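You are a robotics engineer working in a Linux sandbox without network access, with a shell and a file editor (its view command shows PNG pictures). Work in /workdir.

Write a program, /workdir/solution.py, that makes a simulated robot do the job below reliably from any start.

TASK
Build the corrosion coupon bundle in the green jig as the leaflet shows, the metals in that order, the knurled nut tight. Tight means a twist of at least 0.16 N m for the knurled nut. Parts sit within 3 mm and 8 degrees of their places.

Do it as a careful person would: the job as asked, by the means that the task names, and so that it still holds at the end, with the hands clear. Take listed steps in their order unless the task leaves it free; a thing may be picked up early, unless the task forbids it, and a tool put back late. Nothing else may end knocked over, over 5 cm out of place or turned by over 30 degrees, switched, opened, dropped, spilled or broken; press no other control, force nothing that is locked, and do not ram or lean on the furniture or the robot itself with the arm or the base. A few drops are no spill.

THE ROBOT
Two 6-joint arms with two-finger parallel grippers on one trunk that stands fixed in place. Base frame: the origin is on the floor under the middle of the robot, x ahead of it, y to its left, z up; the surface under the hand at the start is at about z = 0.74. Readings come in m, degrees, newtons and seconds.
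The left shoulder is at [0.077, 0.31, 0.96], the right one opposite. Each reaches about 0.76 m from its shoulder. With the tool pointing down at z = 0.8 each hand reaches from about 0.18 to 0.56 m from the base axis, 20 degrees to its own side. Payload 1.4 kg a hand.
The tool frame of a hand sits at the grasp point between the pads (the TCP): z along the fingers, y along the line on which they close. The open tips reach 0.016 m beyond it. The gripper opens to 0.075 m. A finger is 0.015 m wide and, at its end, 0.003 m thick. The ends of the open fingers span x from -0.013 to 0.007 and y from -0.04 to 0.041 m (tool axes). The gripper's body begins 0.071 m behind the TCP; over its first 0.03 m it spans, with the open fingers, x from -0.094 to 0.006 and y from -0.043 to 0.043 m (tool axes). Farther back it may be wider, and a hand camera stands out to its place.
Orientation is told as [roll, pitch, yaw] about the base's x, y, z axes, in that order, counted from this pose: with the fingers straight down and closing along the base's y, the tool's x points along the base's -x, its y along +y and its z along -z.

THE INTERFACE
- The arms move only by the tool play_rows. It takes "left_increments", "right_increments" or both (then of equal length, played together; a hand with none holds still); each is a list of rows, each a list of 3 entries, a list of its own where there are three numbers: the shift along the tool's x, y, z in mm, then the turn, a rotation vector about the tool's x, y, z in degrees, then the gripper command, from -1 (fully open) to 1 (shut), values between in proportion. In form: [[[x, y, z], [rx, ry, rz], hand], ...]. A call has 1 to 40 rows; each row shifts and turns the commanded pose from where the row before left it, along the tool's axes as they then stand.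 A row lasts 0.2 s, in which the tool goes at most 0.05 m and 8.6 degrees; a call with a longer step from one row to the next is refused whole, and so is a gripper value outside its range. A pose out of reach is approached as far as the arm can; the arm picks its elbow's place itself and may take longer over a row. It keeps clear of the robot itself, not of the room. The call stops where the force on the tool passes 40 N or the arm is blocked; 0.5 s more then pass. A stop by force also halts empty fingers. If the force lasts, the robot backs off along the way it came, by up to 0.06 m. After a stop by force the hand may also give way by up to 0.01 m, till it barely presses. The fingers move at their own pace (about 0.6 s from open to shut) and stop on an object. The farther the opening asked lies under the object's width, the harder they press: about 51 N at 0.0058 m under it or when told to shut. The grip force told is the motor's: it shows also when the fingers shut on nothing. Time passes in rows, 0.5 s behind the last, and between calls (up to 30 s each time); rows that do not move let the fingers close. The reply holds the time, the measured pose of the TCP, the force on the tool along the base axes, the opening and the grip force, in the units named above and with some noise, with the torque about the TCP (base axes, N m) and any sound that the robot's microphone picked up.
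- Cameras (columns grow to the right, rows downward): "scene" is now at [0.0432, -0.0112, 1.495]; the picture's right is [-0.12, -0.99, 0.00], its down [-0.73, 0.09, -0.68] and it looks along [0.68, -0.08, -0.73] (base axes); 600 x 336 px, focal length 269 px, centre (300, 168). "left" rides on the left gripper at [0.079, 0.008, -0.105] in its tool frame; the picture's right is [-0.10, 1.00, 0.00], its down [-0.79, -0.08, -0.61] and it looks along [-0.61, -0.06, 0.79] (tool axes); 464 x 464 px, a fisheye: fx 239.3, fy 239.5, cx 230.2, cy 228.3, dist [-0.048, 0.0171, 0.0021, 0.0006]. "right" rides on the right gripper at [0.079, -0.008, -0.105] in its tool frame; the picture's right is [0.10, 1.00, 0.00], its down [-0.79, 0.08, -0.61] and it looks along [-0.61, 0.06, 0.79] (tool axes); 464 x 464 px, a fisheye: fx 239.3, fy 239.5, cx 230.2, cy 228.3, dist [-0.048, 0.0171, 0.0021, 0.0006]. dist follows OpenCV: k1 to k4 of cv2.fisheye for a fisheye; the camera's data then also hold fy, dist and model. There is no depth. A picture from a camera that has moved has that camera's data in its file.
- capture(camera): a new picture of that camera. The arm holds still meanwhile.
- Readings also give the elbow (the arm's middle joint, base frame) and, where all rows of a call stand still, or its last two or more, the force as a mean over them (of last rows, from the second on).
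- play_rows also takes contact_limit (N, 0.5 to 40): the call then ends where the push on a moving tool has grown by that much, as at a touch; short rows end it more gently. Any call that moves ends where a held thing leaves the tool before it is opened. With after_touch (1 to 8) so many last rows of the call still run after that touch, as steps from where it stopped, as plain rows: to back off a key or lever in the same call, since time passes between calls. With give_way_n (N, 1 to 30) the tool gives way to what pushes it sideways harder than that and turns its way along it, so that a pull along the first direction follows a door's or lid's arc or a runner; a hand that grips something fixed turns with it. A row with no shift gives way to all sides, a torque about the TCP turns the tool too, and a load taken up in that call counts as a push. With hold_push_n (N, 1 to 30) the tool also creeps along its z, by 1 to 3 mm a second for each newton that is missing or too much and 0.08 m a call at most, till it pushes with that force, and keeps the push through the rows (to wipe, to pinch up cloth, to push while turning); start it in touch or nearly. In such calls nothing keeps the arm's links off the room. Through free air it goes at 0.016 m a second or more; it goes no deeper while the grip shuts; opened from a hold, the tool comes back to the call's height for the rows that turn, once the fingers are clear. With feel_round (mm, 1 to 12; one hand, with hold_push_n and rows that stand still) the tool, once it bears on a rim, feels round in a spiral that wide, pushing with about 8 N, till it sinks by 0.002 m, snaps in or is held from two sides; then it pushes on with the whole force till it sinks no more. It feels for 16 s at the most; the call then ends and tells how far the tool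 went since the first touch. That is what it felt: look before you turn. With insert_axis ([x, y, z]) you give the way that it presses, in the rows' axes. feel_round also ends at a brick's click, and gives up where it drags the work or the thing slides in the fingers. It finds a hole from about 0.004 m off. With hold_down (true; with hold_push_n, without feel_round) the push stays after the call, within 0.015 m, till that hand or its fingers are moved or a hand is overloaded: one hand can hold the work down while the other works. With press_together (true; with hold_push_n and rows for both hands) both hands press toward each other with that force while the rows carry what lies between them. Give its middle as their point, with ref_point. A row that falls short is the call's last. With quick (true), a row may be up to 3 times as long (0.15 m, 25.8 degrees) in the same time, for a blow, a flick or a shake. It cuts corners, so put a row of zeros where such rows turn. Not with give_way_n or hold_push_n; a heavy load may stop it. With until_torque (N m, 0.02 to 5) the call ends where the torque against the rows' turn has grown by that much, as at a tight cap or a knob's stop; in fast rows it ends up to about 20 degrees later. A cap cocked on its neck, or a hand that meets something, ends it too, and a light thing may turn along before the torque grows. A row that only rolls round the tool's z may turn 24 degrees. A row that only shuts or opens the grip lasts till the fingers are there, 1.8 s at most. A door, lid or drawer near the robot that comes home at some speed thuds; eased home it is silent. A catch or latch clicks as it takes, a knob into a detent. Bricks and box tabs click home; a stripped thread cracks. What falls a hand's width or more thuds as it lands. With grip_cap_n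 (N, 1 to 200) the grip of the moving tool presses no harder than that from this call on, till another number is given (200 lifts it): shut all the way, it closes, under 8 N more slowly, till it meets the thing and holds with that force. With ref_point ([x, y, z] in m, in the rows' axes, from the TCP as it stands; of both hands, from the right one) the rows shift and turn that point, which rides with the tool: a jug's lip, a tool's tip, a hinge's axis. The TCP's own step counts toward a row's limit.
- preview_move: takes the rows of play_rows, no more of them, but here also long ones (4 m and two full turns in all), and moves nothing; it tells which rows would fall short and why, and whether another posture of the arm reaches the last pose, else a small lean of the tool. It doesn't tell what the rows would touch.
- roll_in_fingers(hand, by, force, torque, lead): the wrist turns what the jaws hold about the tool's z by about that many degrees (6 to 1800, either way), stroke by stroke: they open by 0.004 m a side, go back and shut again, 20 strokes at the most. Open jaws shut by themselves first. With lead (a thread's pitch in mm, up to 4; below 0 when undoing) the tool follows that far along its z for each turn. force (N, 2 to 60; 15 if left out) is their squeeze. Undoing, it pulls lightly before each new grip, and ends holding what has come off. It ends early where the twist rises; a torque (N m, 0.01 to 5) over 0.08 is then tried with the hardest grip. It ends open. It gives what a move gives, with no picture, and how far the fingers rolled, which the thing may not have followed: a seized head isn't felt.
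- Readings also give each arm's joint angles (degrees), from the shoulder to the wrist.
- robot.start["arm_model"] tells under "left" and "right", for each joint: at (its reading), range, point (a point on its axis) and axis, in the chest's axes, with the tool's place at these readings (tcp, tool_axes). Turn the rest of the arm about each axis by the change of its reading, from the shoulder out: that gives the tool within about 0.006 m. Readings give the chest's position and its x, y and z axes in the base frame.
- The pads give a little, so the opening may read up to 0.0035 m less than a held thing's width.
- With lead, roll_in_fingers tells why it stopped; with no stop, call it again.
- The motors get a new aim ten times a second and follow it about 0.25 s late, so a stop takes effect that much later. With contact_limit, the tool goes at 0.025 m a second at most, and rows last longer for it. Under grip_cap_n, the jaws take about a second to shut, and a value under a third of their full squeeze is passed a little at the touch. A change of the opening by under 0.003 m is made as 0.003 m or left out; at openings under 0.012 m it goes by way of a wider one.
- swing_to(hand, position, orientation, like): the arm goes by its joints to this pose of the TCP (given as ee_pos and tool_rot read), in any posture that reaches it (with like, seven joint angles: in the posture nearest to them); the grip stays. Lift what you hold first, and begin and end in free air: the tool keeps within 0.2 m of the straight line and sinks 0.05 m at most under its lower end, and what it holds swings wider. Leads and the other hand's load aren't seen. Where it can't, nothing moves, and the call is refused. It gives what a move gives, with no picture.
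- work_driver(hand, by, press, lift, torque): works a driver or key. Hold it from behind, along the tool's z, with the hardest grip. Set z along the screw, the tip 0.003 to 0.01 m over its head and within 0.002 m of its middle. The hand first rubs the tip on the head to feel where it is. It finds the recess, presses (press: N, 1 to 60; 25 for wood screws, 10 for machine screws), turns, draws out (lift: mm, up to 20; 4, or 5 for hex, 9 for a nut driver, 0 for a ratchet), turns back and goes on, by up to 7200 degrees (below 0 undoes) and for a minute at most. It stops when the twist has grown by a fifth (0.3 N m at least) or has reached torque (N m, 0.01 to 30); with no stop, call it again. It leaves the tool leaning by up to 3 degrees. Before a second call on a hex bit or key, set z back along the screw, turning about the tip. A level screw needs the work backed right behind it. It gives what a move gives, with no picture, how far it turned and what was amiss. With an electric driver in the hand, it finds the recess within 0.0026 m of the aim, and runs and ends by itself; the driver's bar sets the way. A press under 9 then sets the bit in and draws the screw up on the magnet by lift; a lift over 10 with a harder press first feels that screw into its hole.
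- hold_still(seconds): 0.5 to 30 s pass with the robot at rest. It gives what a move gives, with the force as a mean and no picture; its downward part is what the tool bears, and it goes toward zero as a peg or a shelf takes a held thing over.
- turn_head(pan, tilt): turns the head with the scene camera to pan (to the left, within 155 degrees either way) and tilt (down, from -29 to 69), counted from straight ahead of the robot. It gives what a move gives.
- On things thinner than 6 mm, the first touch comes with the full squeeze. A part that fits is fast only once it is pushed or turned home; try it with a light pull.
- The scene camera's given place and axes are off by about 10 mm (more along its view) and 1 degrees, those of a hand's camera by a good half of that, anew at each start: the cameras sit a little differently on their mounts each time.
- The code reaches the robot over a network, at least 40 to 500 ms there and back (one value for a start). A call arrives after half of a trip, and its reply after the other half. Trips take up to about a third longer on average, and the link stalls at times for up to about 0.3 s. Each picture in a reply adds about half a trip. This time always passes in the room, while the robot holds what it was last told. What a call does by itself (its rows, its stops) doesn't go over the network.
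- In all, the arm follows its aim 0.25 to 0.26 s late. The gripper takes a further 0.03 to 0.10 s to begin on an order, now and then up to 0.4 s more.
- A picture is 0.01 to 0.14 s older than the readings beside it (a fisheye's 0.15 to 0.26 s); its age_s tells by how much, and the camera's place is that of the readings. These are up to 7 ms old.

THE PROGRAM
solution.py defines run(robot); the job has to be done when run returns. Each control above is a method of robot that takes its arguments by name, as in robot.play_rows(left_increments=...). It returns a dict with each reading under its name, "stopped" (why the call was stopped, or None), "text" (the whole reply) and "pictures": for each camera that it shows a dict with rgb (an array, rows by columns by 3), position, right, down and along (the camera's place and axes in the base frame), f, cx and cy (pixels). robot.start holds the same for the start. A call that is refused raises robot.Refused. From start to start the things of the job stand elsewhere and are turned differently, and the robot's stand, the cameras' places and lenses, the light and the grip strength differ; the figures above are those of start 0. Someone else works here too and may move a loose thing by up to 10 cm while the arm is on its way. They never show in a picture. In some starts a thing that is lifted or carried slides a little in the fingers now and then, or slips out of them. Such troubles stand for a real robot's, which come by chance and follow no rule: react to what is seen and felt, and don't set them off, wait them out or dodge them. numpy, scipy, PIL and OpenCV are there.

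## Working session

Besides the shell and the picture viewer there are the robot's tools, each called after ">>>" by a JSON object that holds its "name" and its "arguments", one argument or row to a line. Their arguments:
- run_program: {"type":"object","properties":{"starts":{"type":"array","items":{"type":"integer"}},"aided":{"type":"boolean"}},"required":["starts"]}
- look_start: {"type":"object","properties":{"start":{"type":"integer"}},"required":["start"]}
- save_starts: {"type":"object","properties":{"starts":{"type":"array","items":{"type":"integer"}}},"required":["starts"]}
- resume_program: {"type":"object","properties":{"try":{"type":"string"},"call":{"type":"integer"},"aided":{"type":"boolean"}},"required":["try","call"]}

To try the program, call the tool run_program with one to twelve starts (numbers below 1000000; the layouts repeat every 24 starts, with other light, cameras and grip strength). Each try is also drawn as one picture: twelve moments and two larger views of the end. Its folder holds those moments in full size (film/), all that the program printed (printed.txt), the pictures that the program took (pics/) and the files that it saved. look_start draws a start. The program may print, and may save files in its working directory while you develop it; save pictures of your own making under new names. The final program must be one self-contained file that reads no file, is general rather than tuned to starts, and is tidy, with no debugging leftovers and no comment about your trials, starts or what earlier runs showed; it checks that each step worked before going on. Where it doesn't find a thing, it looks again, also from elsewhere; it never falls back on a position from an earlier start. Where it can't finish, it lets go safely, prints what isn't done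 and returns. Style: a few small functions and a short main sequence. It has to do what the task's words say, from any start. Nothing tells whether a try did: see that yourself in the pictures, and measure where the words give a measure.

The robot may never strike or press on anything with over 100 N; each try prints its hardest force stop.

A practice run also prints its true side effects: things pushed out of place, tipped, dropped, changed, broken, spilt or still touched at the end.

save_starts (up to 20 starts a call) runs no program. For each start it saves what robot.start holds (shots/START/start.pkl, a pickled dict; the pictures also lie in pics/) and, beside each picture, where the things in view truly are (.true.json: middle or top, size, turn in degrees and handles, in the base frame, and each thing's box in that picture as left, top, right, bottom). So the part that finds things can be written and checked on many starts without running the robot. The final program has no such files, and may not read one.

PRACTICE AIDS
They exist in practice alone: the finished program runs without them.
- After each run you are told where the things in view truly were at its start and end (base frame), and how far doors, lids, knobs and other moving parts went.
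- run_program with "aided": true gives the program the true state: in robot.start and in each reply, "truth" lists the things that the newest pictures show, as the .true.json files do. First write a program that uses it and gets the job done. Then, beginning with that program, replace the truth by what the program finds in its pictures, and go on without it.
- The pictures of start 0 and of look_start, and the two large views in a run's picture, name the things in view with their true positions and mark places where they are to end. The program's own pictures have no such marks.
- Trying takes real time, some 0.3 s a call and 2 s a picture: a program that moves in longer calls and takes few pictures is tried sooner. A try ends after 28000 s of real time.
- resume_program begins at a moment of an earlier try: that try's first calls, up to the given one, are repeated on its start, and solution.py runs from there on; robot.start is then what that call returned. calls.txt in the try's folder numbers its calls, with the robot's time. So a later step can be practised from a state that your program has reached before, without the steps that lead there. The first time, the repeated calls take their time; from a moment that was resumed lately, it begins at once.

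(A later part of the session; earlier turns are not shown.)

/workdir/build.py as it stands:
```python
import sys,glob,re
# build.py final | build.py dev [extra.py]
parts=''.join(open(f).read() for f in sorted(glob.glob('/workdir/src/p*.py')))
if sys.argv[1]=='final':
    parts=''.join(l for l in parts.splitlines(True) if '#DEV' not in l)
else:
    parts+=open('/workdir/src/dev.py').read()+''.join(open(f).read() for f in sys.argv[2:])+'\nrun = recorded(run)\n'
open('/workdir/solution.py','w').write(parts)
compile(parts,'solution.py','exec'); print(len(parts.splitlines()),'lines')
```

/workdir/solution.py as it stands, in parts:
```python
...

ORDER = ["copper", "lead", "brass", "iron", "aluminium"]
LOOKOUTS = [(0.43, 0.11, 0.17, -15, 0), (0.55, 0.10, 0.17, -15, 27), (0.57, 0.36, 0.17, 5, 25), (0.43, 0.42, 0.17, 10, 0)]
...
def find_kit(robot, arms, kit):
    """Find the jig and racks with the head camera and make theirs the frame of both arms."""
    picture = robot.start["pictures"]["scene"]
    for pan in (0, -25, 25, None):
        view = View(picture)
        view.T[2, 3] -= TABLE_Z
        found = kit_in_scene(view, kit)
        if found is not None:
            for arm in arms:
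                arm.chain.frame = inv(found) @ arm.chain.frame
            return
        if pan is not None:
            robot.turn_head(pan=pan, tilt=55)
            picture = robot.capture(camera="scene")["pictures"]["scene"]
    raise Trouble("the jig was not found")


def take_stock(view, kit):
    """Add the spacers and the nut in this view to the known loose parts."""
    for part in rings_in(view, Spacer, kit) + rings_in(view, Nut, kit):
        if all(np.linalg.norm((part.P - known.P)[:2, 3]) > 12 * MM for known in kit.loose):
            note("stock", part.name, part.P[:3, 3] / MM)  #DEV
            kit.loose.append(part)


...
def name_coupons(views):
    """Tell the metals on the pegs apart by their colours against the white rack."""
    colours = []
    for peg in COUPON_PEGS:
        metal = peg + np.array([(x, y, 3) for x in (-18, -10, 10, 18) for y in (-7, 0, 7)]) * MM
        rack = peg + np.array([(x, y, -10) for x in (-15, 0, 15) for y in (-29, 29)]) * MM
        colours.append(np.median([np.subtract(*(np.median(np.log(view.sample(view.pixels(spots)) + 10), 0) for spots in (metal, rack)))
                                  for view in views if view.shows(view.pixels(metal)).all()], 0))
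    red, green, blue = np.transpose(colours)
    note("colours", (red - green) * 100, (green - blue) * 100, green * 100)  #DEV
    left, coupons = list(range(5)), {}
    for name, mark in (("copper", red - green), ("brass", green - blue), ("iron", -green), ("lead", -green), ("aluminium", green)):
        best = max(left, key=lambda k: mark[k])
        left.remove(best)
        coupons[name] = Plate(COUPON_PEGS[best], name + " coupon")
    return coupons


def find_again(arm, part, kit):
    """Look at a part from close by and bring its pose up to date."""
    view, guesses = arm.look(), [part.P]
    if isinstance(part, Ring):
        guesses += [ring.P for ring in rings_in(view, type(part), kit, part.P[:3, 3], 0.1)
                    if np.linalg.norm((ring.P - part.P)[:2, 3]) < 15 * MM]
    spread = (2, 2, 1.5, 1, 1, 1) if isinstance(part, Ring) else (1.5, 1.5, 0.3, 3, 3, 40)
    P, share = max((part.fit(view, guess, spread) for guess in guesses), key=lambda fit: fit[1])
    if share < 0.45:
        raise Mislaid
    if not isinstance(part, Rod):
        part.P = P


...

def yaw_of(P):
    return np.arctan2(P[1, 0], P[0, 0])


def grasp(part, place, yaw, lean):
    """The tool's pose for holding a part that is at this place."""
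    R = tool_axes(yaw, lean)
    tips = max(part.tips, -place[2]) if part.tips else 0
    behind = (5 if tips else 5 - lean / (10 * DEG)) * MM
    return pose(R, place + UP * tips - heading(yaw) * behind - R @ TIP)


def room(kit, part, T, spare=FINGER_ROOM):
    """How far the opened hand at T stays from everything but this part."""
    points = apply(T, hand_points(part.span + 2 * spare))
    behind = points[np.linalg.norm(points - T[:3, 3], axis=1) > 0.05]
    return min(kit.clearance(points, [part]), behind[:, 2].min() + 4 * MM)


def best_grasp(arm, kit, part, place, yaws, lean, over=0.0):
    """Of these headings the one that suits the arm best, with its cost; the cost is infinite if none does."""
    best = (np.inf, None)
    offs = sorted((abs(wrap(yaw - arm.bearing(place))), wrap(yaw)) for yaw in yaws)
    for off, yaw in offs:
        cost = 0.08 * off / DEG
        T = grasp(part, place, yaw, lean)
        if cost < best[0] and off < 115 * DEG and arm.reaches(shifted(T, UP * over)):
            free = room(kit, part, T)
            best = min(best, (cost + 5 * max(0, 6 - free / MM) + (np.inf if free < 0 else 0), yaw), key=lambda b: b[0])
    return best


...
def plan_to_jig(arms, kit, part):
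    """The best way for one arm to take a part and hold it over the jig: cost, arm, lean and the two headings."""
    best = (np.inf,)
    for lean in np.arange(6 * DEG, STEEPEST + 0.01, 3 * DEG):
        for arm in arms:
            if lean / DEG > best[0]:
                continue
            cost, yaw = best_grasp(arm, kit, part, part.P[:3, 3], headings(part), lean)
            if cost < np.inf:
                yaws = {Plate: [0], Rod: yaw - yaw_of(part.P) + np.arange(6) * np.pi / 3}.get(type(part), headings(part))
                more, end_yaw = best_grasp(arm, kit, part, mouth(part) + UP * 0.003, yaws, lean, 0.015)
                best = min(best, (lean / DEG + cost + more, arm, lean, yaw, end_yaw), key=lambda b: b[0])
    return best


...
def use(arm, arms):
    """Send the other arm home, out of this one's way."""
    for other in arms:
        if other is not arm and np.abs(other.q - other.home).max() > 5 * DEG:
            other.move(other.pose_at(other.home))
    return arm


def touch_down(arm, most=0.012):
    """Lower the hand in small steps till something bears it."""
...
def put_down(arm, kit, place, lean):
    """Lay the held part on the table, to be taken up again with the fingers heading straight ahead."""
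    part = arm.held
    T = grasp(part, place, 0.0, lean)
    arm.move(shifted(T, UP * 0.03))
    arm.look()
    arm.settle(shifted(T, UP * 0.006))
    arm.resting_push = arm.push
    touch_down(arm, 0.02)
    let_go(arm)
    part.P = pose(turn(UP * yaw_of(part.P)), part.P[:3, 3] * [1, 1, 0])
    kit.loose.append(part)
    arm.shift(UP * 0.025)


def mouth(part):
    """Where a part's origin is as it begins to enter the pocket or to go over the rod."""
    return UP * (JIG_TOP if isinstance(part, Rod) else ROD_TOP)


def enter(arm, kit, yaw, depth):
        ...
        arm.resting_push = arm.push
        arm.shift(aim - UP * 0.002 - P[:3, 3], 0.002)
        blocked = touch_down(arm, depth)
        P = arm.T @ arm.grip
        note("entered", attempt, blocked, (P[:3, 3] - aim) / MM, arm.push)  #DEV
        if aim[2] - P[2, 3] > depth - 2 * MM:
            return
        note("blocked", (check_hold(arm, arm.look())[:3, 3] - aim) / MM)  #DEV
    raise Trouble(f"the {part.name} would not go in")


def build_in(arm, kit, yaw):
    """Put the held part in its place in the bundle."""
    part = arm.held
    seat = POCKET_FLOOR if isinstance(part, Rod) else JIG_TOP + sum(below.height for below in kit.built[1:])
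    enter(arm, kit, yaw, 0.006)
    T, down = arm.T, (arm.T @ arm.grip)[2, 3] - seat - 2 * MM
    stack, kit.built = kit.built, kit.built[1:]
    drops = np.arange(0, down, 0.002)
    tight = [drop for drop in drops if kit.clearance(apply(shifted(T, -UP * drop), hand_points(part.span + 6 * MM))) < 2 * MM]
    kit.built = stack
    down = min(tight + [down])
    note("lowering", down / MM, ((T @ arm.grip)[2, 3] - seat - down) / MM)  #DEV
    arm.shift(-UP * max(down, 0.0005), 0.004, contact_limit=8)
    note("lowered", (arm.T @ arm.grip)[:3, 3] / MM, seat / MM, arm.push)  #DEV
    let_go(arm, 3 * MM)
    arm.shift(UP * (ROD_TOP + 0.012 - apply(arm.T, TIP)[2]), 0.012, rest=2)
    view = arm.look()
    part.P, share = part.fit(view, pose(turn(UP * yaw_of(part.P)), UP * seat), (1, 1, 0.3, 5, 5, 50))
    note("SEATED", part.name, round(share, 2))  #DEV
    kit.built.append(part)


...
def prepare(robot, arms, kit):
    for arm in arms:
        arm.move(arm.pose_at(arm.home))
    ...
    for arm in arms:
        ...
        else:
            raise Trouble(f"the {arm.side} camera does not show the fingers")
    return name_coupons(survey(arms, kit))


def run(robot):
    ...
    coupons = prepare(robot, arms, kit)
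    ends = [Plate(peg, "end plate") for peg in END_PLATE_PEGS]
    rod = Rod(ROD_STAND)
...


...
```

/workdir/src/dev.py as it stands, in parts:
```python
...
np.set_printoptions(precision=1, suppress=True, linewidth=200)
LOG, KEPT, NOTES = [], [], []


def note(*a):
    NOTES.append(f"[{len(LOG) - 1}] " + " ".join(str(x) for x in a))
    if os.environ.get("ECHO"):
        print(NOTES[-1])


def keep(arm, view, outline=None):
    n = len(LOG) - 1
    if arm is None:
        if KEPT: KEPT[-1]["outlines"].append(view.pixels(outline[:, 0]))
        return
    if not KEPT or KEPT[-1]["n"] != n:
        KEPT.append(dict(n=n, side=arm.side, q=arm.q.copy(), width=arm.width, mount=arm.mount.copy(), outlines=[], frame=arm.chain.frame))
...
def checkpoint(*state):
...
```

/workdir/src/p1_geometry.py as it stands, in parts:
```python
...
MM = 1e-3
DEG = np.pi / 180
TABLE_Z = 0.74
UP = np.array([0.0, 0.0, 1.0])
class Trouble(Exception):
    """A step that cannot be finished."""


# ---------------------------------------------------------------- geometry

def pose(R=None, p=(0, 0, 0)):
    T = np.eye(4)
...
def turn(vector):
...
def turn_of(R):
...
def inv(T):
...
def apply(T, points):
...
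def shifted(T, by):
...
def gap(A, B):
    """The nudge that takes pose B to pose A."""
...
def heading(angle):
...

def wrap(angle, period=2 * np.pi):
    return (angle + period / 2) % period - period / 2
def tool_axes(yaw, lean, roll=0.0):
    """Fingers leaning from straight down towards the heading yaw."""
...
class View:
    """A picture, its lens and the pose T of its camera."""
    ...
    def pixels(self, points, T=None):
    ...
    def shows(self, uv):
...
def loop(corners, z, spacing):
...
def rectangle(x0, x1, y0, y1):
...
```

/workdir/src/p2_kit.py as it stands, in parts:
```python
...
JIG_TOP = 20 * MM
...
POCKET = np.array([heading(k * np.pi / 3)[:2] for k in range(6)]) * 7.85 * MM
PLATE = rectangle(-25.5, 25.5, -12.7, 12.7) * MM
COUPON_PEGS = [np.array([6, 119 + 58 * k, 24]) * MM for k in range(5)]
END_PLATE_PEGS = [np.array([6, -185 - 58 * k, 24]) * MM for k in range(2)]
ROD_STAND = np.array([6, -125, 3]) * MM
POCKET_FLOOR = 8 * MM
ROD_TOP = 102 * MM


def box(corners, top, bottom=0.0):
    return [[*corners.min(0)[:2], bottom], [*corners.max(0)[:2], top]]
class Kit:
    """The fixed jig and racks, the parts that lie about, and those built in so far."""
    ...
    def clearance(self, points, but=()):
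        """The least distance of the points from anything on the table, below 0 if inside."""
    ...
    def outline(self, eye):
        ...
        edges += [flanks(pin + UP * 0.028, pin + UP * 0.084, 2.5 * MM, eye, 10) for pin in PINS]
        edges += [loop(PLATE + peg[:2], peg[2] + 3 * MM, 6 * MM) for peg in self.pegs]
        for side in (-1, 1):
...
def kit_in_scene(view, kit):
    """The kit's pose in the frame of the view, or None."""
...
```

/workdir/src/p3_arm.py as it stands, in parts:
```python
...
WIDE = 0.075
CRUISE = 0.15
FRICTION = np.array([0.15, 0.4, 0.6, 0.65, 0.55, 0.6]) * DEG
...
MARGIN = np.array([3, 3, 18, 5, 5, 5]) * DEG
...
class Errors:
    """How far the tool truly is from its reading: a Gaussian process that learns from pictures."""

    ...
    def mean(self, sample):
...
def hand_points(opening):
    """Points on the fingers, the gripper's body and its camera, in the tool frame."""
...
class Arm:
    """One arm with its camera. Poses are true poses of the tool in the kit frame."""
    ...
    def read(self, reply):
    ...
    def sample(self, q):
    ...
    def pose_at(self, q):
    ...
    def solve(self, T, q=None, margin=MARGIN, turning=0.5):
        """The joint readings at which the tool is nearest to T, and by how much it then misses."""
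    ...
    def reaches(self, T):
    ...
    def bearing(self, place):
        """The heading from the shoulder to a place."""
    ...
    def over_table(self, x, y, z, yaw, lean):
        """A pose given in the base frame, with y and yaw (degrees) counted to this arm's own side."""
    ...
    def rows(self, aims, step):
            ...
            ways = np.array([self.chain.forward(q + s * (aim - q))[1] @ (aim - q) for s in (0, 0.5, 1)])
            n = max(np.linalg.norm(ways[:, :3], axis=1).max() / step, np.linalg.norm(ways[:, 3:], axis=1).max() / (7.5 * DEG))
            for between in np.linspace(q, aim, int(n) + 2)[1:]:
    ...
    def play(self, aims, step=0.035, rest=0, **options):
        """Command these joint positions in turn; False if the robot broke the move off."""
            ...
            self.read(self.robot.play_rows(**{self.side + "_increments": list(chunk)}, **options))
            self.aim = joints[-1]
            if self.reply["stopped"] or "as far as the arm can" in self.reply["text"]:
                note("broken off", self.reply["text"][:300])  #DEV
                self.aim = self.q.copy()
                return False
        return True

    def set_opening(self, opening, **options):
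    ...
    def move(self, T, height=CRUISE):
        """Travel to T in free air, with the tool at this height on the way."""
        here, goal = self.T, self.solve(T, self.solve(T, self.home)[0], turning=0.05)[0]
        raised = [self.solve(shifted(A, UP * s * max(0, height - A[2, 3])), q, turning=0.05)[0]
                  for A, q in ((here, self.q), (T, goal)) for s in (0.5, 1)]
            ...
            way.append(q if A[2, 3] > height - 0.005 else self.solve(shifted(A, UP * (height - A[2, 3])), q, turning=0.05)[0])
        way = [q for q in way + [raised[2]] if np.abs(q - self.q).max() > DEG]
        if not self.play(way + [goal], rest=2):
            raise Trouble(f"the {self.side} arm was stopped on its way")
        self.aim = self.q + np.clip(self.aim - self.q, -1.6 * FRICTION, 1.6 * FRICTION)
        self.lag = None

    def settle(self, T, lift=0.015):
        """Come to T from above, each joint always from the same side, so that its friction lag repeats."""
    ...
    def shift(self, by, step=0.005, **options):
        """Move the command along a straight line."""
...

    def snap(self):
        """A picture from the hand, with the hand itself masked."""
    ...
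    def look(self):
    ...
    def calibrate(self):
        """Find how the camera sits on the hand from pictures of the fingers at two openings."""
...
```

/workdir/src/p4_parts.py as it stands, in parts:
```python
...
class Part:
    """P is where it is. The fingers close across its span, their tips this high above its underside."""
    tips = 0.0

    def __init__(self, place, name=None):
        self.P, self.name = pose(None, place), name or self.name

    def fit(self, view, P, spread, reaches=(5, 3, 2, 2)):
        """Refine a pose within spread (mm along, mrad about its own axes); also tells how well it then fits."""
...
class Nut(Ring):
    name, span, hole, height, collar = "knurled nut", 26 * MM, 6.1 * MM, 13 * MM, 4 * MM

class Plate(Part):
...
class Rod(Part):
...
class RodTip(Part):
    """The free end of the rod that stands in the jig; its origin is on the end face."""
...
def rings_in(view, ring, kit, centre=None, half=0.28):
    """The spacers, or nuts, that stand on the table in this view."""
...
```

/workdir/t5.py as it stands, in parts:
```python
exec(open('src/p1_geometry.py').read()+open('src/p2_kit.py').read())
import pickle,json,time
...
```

```bash
cd /workdir && cp -r src src_v1 && python - <<'E'
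def sub(f,pairs):
    s=open(f).read()
    for a,b in pairs:
        assert s.count(a)==1,(f,a,s.count(a))
        s=s.replace(a,b)
    open(f,'w').write(s)
sub('src/p1_geometry.py',[('''    """A step that cannot be finished."""
''','''    """A step that cannot be finished."""


class Mislaid(Trouble):
    """A part is not where it was thought to be."""
'''),('''def wrap(angle''','''def yaw_of(P):
    return np.arctan2(P[1, 0], P[0, 0])


def upright(place, yaw=0.0):
    return pose(turn(UP * yaw), place)


def wrap(angle''')])
sub('src/p2_kit.py',[('PLATE = rectangle(-25.5, 25.5, -12.7, 12.7) * MM','PLATE = rectangle(-12.7, 12.7, -25.5, 25.5) * MM'),
 ('loop(PLATE + peg[:2], peg[2]','loop(PLATE[:, ::-1] + peg[:2], peg[2]'),
 ('ROD_TOP = 102 * MM\n','ROD_TOP = 102 * MM\nTHREAD_START = 95.5 * MM\nNUT_SEAT = 90.5 * MM\n')])
sub('src/p3_arm.py',[('(7.5 * DEG))','(8.3 * DEG))'),
('''            self.aim = joints[-1]
            if self.reply["stopped"] or "as far as the arm can" in self.reply["text"]:
                note("broken off", self.reply["text"][:300])  #DEV
                self.aim = self.q.copy()
                return False
        return True
''','''            broken_off = self.reply["stopped"] or "as far as the arm can" in self.reply["text"]
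            self.aim = self.q.copy() if broken_off else joints[-1]
            if broken_off: note("BROKEN OFF", self.reply["stopped"] or self.reply["text"][-400:], self.T[:3, 3] / MM, self.q / DEG)  #DEV
            if self.held and not self.grips(self.held):
                note("LOST", self.held.name, self.width / MM, self.T[:3, 3] / MM)  #DEV
                raise Mislaid(f"the {self.held.name} slipped from the fingers")
            if broken_off:
                return False
        return True

    def grips(self, part):
        return abs(self.width + 1.5 * MM - part.span) < 2.5 * MM
'''),
('''        here, goal = self.T, self.solve(T, self.solve(T, self.home)[0], turning=0.05)[0]
''','''        if not any(self.play(self.way_to(T, height), rest=2) for _ in range(3)):
            raise Trouble(f"the {self.side} arm was stopped on its way")
        self.aim = self.q + np.clip(self.aim - self.q, -1.6 * FRICTION, 1.6 * FRICTION)
        self.lag = None

    def way_to(self, T, height):
        here, goal = self.T, self.solve(T, self.solve(T, self.home)[0], turning=0.05)[0]
'''),
('''        way = [q for q in way + [raised[2]] if np.abs(q - self.q).max() > DEG]
        if not self.play(way + [goal], rest=2):
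            raise Trouble(f"the {self.side} arm was stopped on its way")
        self.aim = self.q + np.clip(self.aim - self.q, -1.6 * FRICTION, 1.6 * FRICTION)
        self.lag = None
''','''        return [q for q in way + [raised[2]] if np.abs(q - self.q).max() > DEG] + [goal]
'''),
('''    def snap(self):''','''    def touch_down(self, most, free_push):
        """Lower the hand in small steps till something bears it; free_push is what it reads in free air."""
        limit = np.clip(free_push, 1, 3) + 3
        for _ in range(round(most / 0.002)):
            if self.push < limit:
                self.shift(-UP * 0.002, 0.002)
        return self.push >= limit

    def snap(self):''')])
sub('src/p4_parts.py',[('''    """P is where it is. The fingers close across its span, their tips this high above its underside."""
    tips = 0.0

    def __init__(self, place, name=None):
        self.P, self.name = pose(None, place), name or self.name
''','''    """P is where it is. The fingers close across its span, along its y, their tips above its underside and behind its hole."""
    tips, behind = 0.0, 5 * MM

    def __init__(self, place, yaw=0.0, name=None):
        self.P, self.name = upright(place, yaw), name or self.name
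'''),
('name, span, hole, height, collar = "knurled nut", 26 * MM, 6.1 * MM, 13 * MM, 4 * MM','name, span, hole, height, collar, behind = "knurled nut", 26 * MM, 6.1 * MM, 13 * MM, 4 * MM, 7.5 * MM')])
E
cat > src/p5_task.py <<'E'


# ---------------------------------------------------------------- finding things

ORDER = ["copper", "lead", "brass", "iron", "aluminium"]
LOOKOUTS = [(0.43, 0.11, 0.17, -15, 0), (0.55, 0.10, 0.17, -15, 27), (0.57, 0.36, 0.17, 5, 25), (0.43, 0.42, 0.17, 10, 0)]
MORE_LOOKOUTS = [(0.33, 0.22, 0.16, -10, 0), (0.53, 0.02, 0.17, -45, 33), (0.63, 0.22, 0.16, 0, 42), (0.50, 0.26, 0.16, -30, 15),
                 (0.60, 0.48, 0.16, 25, 40), (0.36, 0.56, 0.16, 45, 10)]


def find_kit(robot, arms, kit):
    """Find the jig and racks with the head camera and make theirs the frame of both arms."""
    picture = robot.start["pictures"]["scene"]
    for pan in (0, -25, 25, None):
        view = View(picture)
        view.T[2, 3] -= TABLE_Z
        found = kit_in_scene(view, kit)
        if found is not None:
            for arm in arms:
                arm.chain.frame = inv(found) @ arm.chain.frame
            return
        if pan is not None:
            robot.turn_head(pan=pan, tilt=55)
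            picture = robot.capture(camera="scene")["pictures"]["scene"]
    raise Trouble("the jig was not found")


def use(arm, arms):
    """Send the other arm home, out of this one's way."""
    for other in arms:
        if other is not arm:
            other.go_home()
    return arm


def take_stock(view, kit):
    """Add the spacers and the nut in this view to the known loose parts."""
    for part in rings_in(view, Spacer, kit) + rings_in(view, Nut, kit):
        if all(np.linalg.norm((part.P - known.P)[:2, 3]) > 12 * MM for known in kit.loose):
            note("stock", part.name, part.P[:3, 3] / MM)  #DEV
            kit.loose.append(part)


def survey(arms, kit, lookouts):
    """Look the table over from these places with either hand, and yield the views."""
    for arm in arms:
        for lookout in lookouts:
            use(arm, arms).move(arm.over_table(*lookout))
            view = arm.look()
            take_stock(view, kit)
            yield view


def name_coupons(views):
    """Tell the metals on the pegs apart by their colours against the white rack."""
    colours = []
    for peg in COUPON_PEGS:
        metal = peg + np.array([(x, y, 3) for x in (-18, -10, 10, 18) for y in (-7, 0, 7)]) * MM
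        rack = peg + np.array([(x, y, -10) for x in (-15, 0, 15) for y in (-29, 29)]) * MM
        colours.append(np.median([np.subtract(*(np.median(np.log(view.sample(view.pixels(spots)) + 10), 0) for spots in (metal, rack)))
                                  for view in views if view.shows(view.pixels(metal)).all()], 0))
    red, green, blue = np.transpose(colours)
    note("colours", (red - green) * 100, (green - blue) * 100, green * 100)  #DEV
    left, coupons = list(range(5)), {}
    for name, mark in (("copper", red - green), ("brass", green - blue), ("iron", -green), ("lead", -green), ("aluminium", green)):
        best = max(left, key=lambda k: mark[k])
        left.remove(best)
        coupons[name] = Plate(COUPON_PEGS[best], np.pi / 2, name + " coupon")
    return coupons


def find_again(arm, kit, part):
    """Look at a part from close by and bring its pose up to date."""
    view, guesses = arm.look(), [part.P]
    if isinstance(part, Ring):
        guesses += [ring.P for ring in rings_in(view, type(part), kit, part.P[:3, 3], 0.1)
                    if np.linalg.norm((ring.P - part.P)[:2, 3]) < 15 * MM]
    spread = (2, 2, 1.5, 1, 1, 1) if isinstance(part, Ring) else (1.5, 1.5, 0.3, 3, 3, 40)
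    P, share = max((part.fit(view, guess, spread) for guess in guesses), key=lambda fit: fit[1])
    if share < 0.45:
        note("GONE", part.name, part.P[:3, 3] / MM, share)  #DEV
        raise Mislaid(f"the {part.name} has gone")
    if not isinstance(part, Rod):
        part.P = P


# ---------------------------------------------------------------- planning a grasp

TIP = np.array([6.5, 0, 14.6]) * MM
FINGER_ROOM = 5 * MM
STEEPEST = 33 * DEG


def grasp(part, place, yaw, lean):
    """The tool's pose for holding a part that is at this place."""
    R = tool_axes(yaw, lean)
    tips = max(part.tips, -place[2]) if part.tips else 0
    behind = part.behind - (0 if tips else lean / (10 * DEG) * MM)
    return pose(R, place + UP * tips - heading(yaw) * behind - R @ TIP)


def mouth(part):
    """Where a part's origin is as it begins to enter the pocket or to go over the rod."""
    return UP * (JIG_TOP if isinstance(part, Rod) else ROD_TOP)


def room(kit, part, T):
    """How far the opened hand at T stays from everything but this part."""
    points = apply(T, hand_points(part.span + 2 * FINGER_ROOM))
    behind = points[np.linalg.norm(points - T[:3, 3], axis=1) > 0.05]
    return min(kit.clearance(points, [part]), behind[:, 2].min() + 4 * MM)


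def best_grasp(arm, kit, part, place, yaws, lean, over=0.0):
    """Of these headings the one that suits the arm best, with its cost; the cost is infinite if none does."""
    best = (np.inf, None)
    offs = sorted((abs(wrap(yaw - arm.bearing(place))), wrap(yaw)) for yaw in yaws)
    for off, yaw in offs:
        cost = 0.08 * off / DEG
        T = grasp(part, place, yaw, lean)
        if cost < best[0] and off < 115 * DEG and arm.reaches(shifted(T, UP * over)):
            free = room(kit, part, T)
            best = min(best, (cost + 5 * max(0, 6 - free / MM) + (np.inf if free < 0 else 0), yaw), key=lambda b: b[0])
    return best


def headings(part):
    return yaw_of(part.P) + np.array([0, np.pi]) if isinstance(part, Plate) else np.arange(-180, 180, 15) * DEG


def plan_to_jig(arms, kit, part):
    """The best way for one arm to take a part and hold it over the jig: cost, arm, lean and the two headings."""
    best = (np.inf,)
    for lean in np.arange(6 * DEG, STEEPEST + 0.01, 3 * DEG):
        for arm in arms:
            if lean / DEG > best[0]:
                continue
            cost, yaw = best_grasp(arm, kit, part, part.P[:3, 3], headings(part), lean)
            if cost < np.inf:
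                yaws = {Plate: [0], Rod: yaw - yaw_of(part.P) + np.arange(6) * np.pi / 3}.get(type(part), headings(part))
                more, end_yaw = best_grasp(arm, kit, part, mouth(part) + UP * 0.003, yaws, lean, 0.015)
                best = min(best, (lean / DEG + cost + more, arm, lean, yaw, end_yaw), key=lambda b: b[0])
    return best


def plan_to_middle(arms, kit, part):
    """The best way to take up a part that cannot go straight to the jig: cost, arm, lean and heading."""
    best = (np.inf,)
    for lean in np.arange(6 * DEG, 53 * DEG, 3 * DEG):
        for arm in arms:
            if lean / DEG < best[0]:
                cost, yaw = best_grasp(arm, kit, part, part.P[:3, 3], headings(part), lean)
                best = min(best, (lean / DEG + cost, arm, lean, yaw), key=lambda b: b[0])
    return best


def free_middle(arm, kit):
    """A free place of the table that both arms reach."""
    grid = [apply(arm.chain.frame, [x, y, TABLE_Z]) * [1, 1, 0] for x in (0.36, 0.33, 0.39) for y in np.arange(-0.12, 0.13, 0.03)]
    return max(grid, key=lambda p: min(kit.clearance(p + [[0, 0, 0.005], [-0.06, 0, 0.03]]), 0.06) - 0.1 * np.linalg.norm(p - grid[4]))


# ---------------------------------------------------------------- handling

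def pick_up(arm, kit, part, yaw, lean):
    def target():
        along = yaw - wrap(yaw - yaw_of(part.P), np.pi) if isinstance(part, Plate) else yaw
        return grasp(part, part.P[:3, 3], along, lean)

    arm.opening = part.span + 2 * FINGER_ROOM
    arm.move(shifted(target(), UP * 0.05))
    find_again(arm, kit, part)
    over = UP * (min(part.height - part.tips, 0.013) + 0.003)
    for _ in range(4):
        arm.settle(shifted(target(), over))
        find_again(arm, kit, part)
        note("hover", gap(arm.T, shifted(target(), over)) / MM)  #DEV
        if np.linalg.norm((arm.T - target())[:2, 3]) < 2 * MM:
            break
    free_push, on_table = arm.push, part.P[2, 3] < 8 * MM and not isinstance(part, Rod)
    arm.shift(target()[:3, 3] - arm.T[:3, 3], 0.003)
    if on_table:
        arm.touch_down(0.012, free_push)
    arm.set_opening(0)
    note("gripped", round(arm.width / MM, 1), arm.push, apply(arm.T, TIP) / MM, part.P[:3, 3] / MM, round(lean / DEG))  #DEV
    if not arm.grips(part):
        arm.set_opening(part.span + 2 * FINGER_ROOM)
        arm.shift(UP * 0.04)
        raise Mislaid(f"the fingers missed the {part.name}")
    view = arm.look()
    P = upright(part.P[:3, 3], yaw if isinstance(part, Ring) else yaw_of(part.P))
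    if on_table:
        P[2, 3] = apply(arm.T, TIP)[2]
    arm.held, arm.grip = part, inv(arm.T) @ P
    arm.grip[1, 3] = 0
    check_hold(arm, view, 0.1 if isinstance(part, Rod) else 1)
    kit.loose.remove(part)
    kit.pegs = [peg for peg in kit.pegs if np.linalg.norm(peg - part.P[:3, 3]) > 0.01]
    arm.shift(UP * 0.025)


def check_hold(arm, view, play=1.0):
    """Measure how the held part lies in the fingers; returns its pose."""
    across = 1.5 if isinstance(arm.held, Rod) else 0.1
    P, share = arm.held.fit(view, arm.T @ arm.grip, np.array([1.5, across, 0.1, 10, 10, 20]) * play)
    arm.grip = inv(arm.T) @ P
    note("hold", round(share, 2), arm.grip[:3, 3] / MM, truth_of(arm, P))  #DEV
    return P


def let_go(arm, spare=FINGER_ROOM):
    part, arm.held = arm.held, None
    part.P = arm.T @ arm.grip
    arm.set_opening(part.span + 2 * spare)


def put_down(arm, kit):
    """Lay the held part on the table, to be taken up again with the fingers heading straight ahead."""
    part = arm.held
    T = grasp(part, free_middle(arm, kit), 0.0, np.arccos(-arm.grip[2, 2]))
    arm.move(shifted(T, UP * 0.03))
    arm.look()
    arm.settle(shifted(T, UP * 0.006))
    arm.touch_down(0.02, arm.push)
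    let_go(arm)
    part.P = upright(part.P[:3, 3] * [1, 1, 0], yaw_of(part.P))
    kit.loose.append(part)
    arm.shift(UP * 0.025)


def enter(arm, yaw):
    """Bring the held part some way into the pocket or onto the rod."""
    part, aim = arm.held, mouth(arm.held)
    turned = yaw + yaw_of(arm.T @ arm.grip) - yaw_of(arm.T @ pose(tool_axes(0, 0)))
    if not isinstance(part, Ring):
        turned -= wrap(turned, np.pi / 3 if isinstance(part, Rod) else np.pi)

    def hand_for(place):
        return upright(place, turned) @ inv(arm.grip)

    for attempt in range(9):
        if attempt % 3 == 0:
            arm.move(hand_for(mouth(part) + UP * 0.022), 0 if attempt else CRUISE + max(0, part.tips - 0.02))
            view = arm.look()
            check_hold(arm, view)
            if not isinstance(part, Rod):
                P, share = RodTip(aim).fit(view, upright(mouth(part)), (1.5, 1.5, 0.1, 10, 10, 1), (4, 2, 2))
                aim = P[:3, 3] if share > 0.68 else mouth(part)
        for _ in range(3):
            arm.settle(hand_for(aim + UP * 0.0035))
            P = check_hold(arm, arm.look())
            note("over", (P[:3, 3] - aim) / MM, turn_of(P[:3, :3] @ turn(-UP * turned)) / MM)  #DEV
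            if np.linalg.norm(P[:2, 3] - aim[:2]) < 1.2 * MM:
                break
        free_push = arm.push
        arm.shift(aim - UP * 0.002 - P[:3, 3], 0.002)
        for _ in range(6):
            depth = aim[2] - (arm.T @ arm.grip)[2, 3]
            if depth > 5.5 * MM or arm.touch_down(0.002, free_push):
                break
        P = arm.T @ arm.grip
        note("entered", attempt, (P[:3, 3] - aim) / MM, arm.push)  #DEV
        if aim[2] - P[2, 3] > 4 * MM:
            return
        view = arm.look()
        P = arm.T @ arm.grip
        arm.grip = inv(arm.T) @ shifted(P, UP * 0.6 * (aim[2] - 0.6 * MM - P[2, 3]))
        P = check_hold(arm, view)
        note("BLOCKED", (P[:3, 3] - aim) / MM)  #DEV
    raise Trouble(f"the {part.name} would not go in")


def seat_of(part, kit):
    return {Rod: POCKET_FLOOR, Nut: THREAD_START}.get(type(part), JIG_TOP + sum(below.height for below in kit.built[1:]))


def build_in(arm, kit, yaw):
    """Put the held part in its place in the bundle."""
    part, seat = arm.held, seat_of(arm.held, kit)
    enter(arm, yaw)
    T, down = arm.T, (arm.T @ arm.grip)[2, 3] - seat - 2 * MM
    fingers = apply(T, hand_points(part.span + 6 * MM))
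    down = min([drop for drop in np.arange(0, down, 0.002) if kit.clearance(fingers - UP * drop, kit.built[:1]) < 2 * MM] + [down])
    if down > MM:
        arm.shift(-UP * down, 0.004, contact_limit=8)
    note("lowered", (arm.T @ arm.grip)[:3, 3] / MM, round((T[2, 3] - down - arm.T[2, 3]) / MM, 1), round(seat / MM), arm.push)  #DEV
    let_go(arm, 3 * MM)
    arm.shift(UP * (ROD_TOP + 0.014 - apply(arm.T, TIP)[2]), 0.012, rest=2)
    view = arm.look()
    part.P, share = part.fit(view, upright(UP * seat, yaw_of(part.P)), (1, 1, 0.3, 5, 5, 50))
    note("SEATED", part.name, round(share, 2), truth_of(arm, part.P))  #DEV
    kit.built.append(part)


def candidates(arms, kit, wanted):
    """The loose parts that will do; if none is known, the table is searched."""
    def known():
        return [part for part in kit.loose if wanted in (part, type(part))]

    views = survey(arms, kit, LOOKOUTS), survey(arms, kit, MORE_LOOKOUTS)
    if not (known() or any(known() for round_ in views for _ in round_)):
        raise Trouble(f"no {wanted.name} was found")
    return known()


def fit_part(arms, kit, wanted):
    """Build in the wanted part, or of the wanted kind the one that is easiest to bring to the jig."""
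    for _ in range(8):
        plans = [(plan_to_jig(arms, kit, part), part) for part in candidates(arms, kit, wanted)]
        if min(plan[0] for plan, _ in plans) == np.inf:
            plans = [(plan_to_middle(arms, kit, part), part) for _, part in plans]
        plan, part = min(plans, key=lambda plan: plan[0][0])
        if plan[0] == np.inf:
            raise Trouble(f"the {part.name} is out of reach")
        cost, arm, lean, yaw, *end_yaw = plan
        note("PLAN" if end_yaw else "FERRY", part.name, part.P[:3, 3] / MM, arm.side, round(cost), np.degrees([lean, yaw, *end_yaw]))  #DEV
        try:
            pick_up(use(arm, arms), kit, part, yaw, lean)
            if end_yaw:
                return build_in(arm, kit, *end_yaw)
            put_down(arm, kit)
        except Mislaid:
            arm.held, arm.opening = None, part.span + 2 * FINGER_ROOM
            kit.loose = [other for other in kit.loose if other is not part]
            arm.shift(UP * max(0.01, 0.12 - arm.T[2, 3]), 0.02, rest=2)
            take_stock(arm.look(), kit)
    raise Trouble(f"the {wanted.name} could not be brought to the jig")
E
cat > src/p6_nut.py <<'E'


# ---------------------------------------------------------------- the nut

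TWIST = 0.26


class Stroke:
    """A clockwise turn of a hand about the rod, after a run-up. It learns how the joints lag along its way."""
    KNOTS = [2, 6, 10, 14, 18]

    def __init__(self, arms, nut):
        self.nut = nut
        for self.lean in np.arange(12, 31, 3) * DEG:
            ways = [(arm, [yaw for yaw in arm.bearing(0 * UP) + np.arange(-65, 66, 5) * DEG if arm.reaches(self.hand(yaw, 0.01))])
                    for arm in arms]
            self.arm, yaws = max(ways, key=lambda way: len(way[1]))
            if len(yaws) > 22:
                break
        if len(yaws) < 10:
            raise Trouble("no arm can turn the nut")
        self.yaws = np.linspace(yaws[-1], yaws[0], 19)
        self.lags, self.passes, self.idle_twists, self.at = np.zeros((5, 6)), np.zeros(5), [], 2
        note("stroke", self.arm.side, np.degrees([self.lean, yaws[-1], yaws[0]]))  #DEV

    def hand(self, yaw, rise):
        return grasp(self.nut, UP * (THREAD_START - self.lean / (12 * DEG) * MM + rise), yaw, self.lean)

    def joints(self, rise):
        """The joints along the stroke, and the commands for them on the way there and on the way back."""
        joints = [self.arm.home]
        for yaw in self.yaws[::-1]:
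            joints.append(self.arm.solve(self.hand(yaw, rise), joints[-1], MARGIN / 2)[0])
        joints = np.array(joints[:0:-1])
        slack = np.clip(np.gradient(joints, axis=0) / (0.3 * DEG), -1, 1) * FRICTION
        lags = np.transpose([np.interp(range(19), self.KNOTS, lag) for lag in self.lags.T])
        return joints, joints + slack - lags, joints - slack

    def go(self, knot, rise, learn=True, **options):
        """Go on to a knot, or back to the first; False if the robot broke the move off."""
        joints, forth, _ = self.joints(rise)
        aims = forth[self.at + 1:self.KNOTS[knot] + 1] if knot else [*self.joints(rise + 3 * MM)[2][self.at:0:-1], *forth[:3]]
        done = self.arm.play(list(aims), 0.02, **options)
        self.at = np.abs(joints - self.arm.q).sum(1).argmin()
        if done and learn:
            self.passes[knot] += 1
            self.lags[knot] += (self.arm.q - joints[self.KNOTS[knot]]) / min(self.passes[knot], 3)
        self.error = (self.arm.T - self.hand(self.yaws[self.KNOTS[knot]], rise))[:3, 3]
        note("knot", knot, done, self.error / MM, "twist", self.twist(), "push", self.arm.push, "width", round(self.arm.width / MM, 1))  #DEV
        return done

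    def twist(self):
        return self.arm.reply[self.arm.side + "_moment"][2]

    def rehearse(self):
        """Run through the stroke in free air, to learn its lags and the twist that the joints' friction feigns."""
        self.arm.opening = self.nut.span + 0.024
        self.arm.move(self.hand(self.yaws[2], 0.03))
        self.arm.look()
        for rise in (0.014, 0.007):
            for knot in range(5):
                self.go(knot, rise)
                self.idle_twists.append(self.twist())
                if knot % 2 == 0:
                    self.arm.look()

    def take_hold(self):
        """Go back and grip the nut; returns the rise at which the hand then bears down on it a little."""
        for _ in range(4):
            if self.go(0, 0) and np.abs(self.error).max() < 2 * MM:
                break
        self.arm.set_opening(0)
        if not self.arm.grips(self.nut):
            raise Trouble("the nut is not on the rod")
        return min(self.error[2], 0) - 1.5 * MM

    def tighten(self, rise):
        """Turn on in small steps till the twist is reached; returns the highest twist."""
        forth, idle, most = self.joints(rise)[1], np.mean(self.idle_twists[:2] + self.idle_twists[5:7]), 0.0
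        for k in np.arange(2.4, 7.3, 0.4):
            self.arm.play([np.array([np.interp(k, range(19), aim) for aim in forth.T])], rest=3)
            most, self.at = max(most, self.twist() - idle), int(k)
            note("tighten", round(k, 1), round(self.twist() - idle, 2), round(idle, 2), round(self.arm.width / MM, 1), self.arm.push)  #DEV
            if most > TWIST or not self.arm.grips(self.nut):
                break
        return most


def screw_down(arms, kit):
    """Turn the nut down stroke by stroke and tighten it."""
    nut = kit.built[-1]
    stroke = Stroke(arms, nut)
    arm = use(stroke.arm, arms)
    stroke.rehearse()
    seated, tries = False, 0
    for _ in range(60):
        rise, twist = stroke.take_hold(), 0.0
        if seated:
            twist = stroke.tighten(rise)
            seated = twist > 0.1
            tries += seated
        else:
            seated = not stroke.go(4, rise, False, until_torque=0.1)
        arm.set_opening(nut.span + 0.018)
        if twist > TWIST - 0.02 * (tries - 1) or tries == 4:
            break
    arm.shift(UP * 0.03, 0.01, rest=2)
    view = arm.look()
    P, share = nut.fit(view, upright(UP * NUT_SEAT), (1, 1, 1, 5, 5, 1))
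    note("NUT", twist, P[:3, 3] / MM, share, truth_of(arm, P))  #DEV
    P, share = kit.built[-2].fit(view, upright(kit.built[-2].P[2, 3] * UP), (1, 1, 1, 5, 5, 50))  #DEV
    note("TOP", P[:3, 3] / MM, yaw_of(P) / DEG, share)  #DEV
    if twist < 0.2:
        raise Trouble("the nut did not come tight")


# ---------------------------------------------------------------- the job

def prepare(robot, arms, kit):
    """Find the kit, calibrate the hands and take stock; returns the parts in the leaflet's order."""
    for arm in arms:
        arm.go_home()
    find_kit(robot, arms, kit)
    for arm in arms:
        for reach in (0.26, 0.3, 0.22):
            arm.move(arm.over_table(reach, 0.32, 0.13, 20, 0), 0.13)
            if arm.calibrate():
                break
        else:
            raise Trouble(f"the {arm.side} camera does not show the fingers")
    coupons = name_coupons(list(survey(arms, kit, LOOKOUTS)))
    rod, ends = Rod(ROD_STAND), [Plate(peg, np.pi / 2, "end plate") for peg in END_PLATE_PEGS]
    kit.loose += [rod, *ends, *coupons.values()]
    return [rod, ends[0], Spacer, *(part for metal in ORDER for part in (coupons[metal], Spacer)), ends[1], Nut]


def clear_hands(arms, kit):
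    """Put down what is still held and take both arms away."""
    for arm in arms:
        try:
            if arm.held:
                put_down(use(arm, arms), kit)
            arm.set_opening(max(arm.opening, min(arm.width + 0.012, WIDE)))
            arm.go_home()
        except Trouble as trouble:
            print("Hands not clear:", trouble)


def run(robot):
    kit = Kit()
    arms = [Arm(robot, side, kit) for side in ("left", "right")]
    try:
        steps = prepare(robot, arms, kit)
        for wanted in steps:
            checkpoint(arms, kit, steps, wanted)  #DEV
            fit_part(arms, kit, wanted)
        checkpoint(arms, kit, steps, None)  #DEV
        if not DEV_NUT: raise Trouble("dev stop")  #DEV
        screw_down(arms, kit)
        print("The bundle is built and the nut is tight.")
    except Trouble as trouble:
        note("TROUBLE", trouble)  #DEV
        print(f"Not done: {trouble}. Built in so far: {', '.join(part.name for part in kit.built) or 'nothing'}.")
    clear_hands(arms, kit)
E
python - <<'E'
s=open('/workdir/src/p3_arm.py').read()
s=s.replace('''    def way_to(self, T, height):''','''    def go_home(self):
        if np.abs(self.q - self.home).max() > 5 * DEG:
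            self.move(self.pose_at(self.home))

    def way_to(self, T, height):''')
open('/workdir/src/p3_arm.py','w').write(s)
s=open('/workdir/src/dev.py').read()
s=s.replace("LOG, KEPT, NOTES = [], [], []\n","""LOG, KEPT, NOTES = [], [], []
DEV_NUT = True


def truth_of(arm, P):
    things = LOG[-1][2].get("truth") or []
    if not things: return ""
    jig = JIG_TRUE
    for t in things:
        if t["name"] == "tie rod" and not JIG_TRUE and t["centre"][2] < 0.792: JIG_TRUE.extend([0.505, round((t["centre"][1] + 0.125) / 0.05) * 0.05, 0.74])
    if not JIG_TRUE: return ""
    t = min(things, key=lambda t: np.linalg.norm(np.array(t["centre"]) - jig - apply(P, UP * t["size"][2] / 2)))
    return "true-est %s %s tilt %s" % (t["name"][:5], (np.array(t["centre"]) - jig - apply(P, UP * t["size"][2] / 2)) / MM, t.get("tilt"))
JIG_TRUE = []
""")
open('/workdir/src/dev.py','w').write(s)
E
echo 'DEV_NUT = False' > nonut.py; python build.py dev nonut.py; python -c "
import ast,sys
src=open('/workdir/solution.py').read(); exec(compile(src,'s','exec'),{}); print('ok')"
```

```text
1414 lines
ok
```

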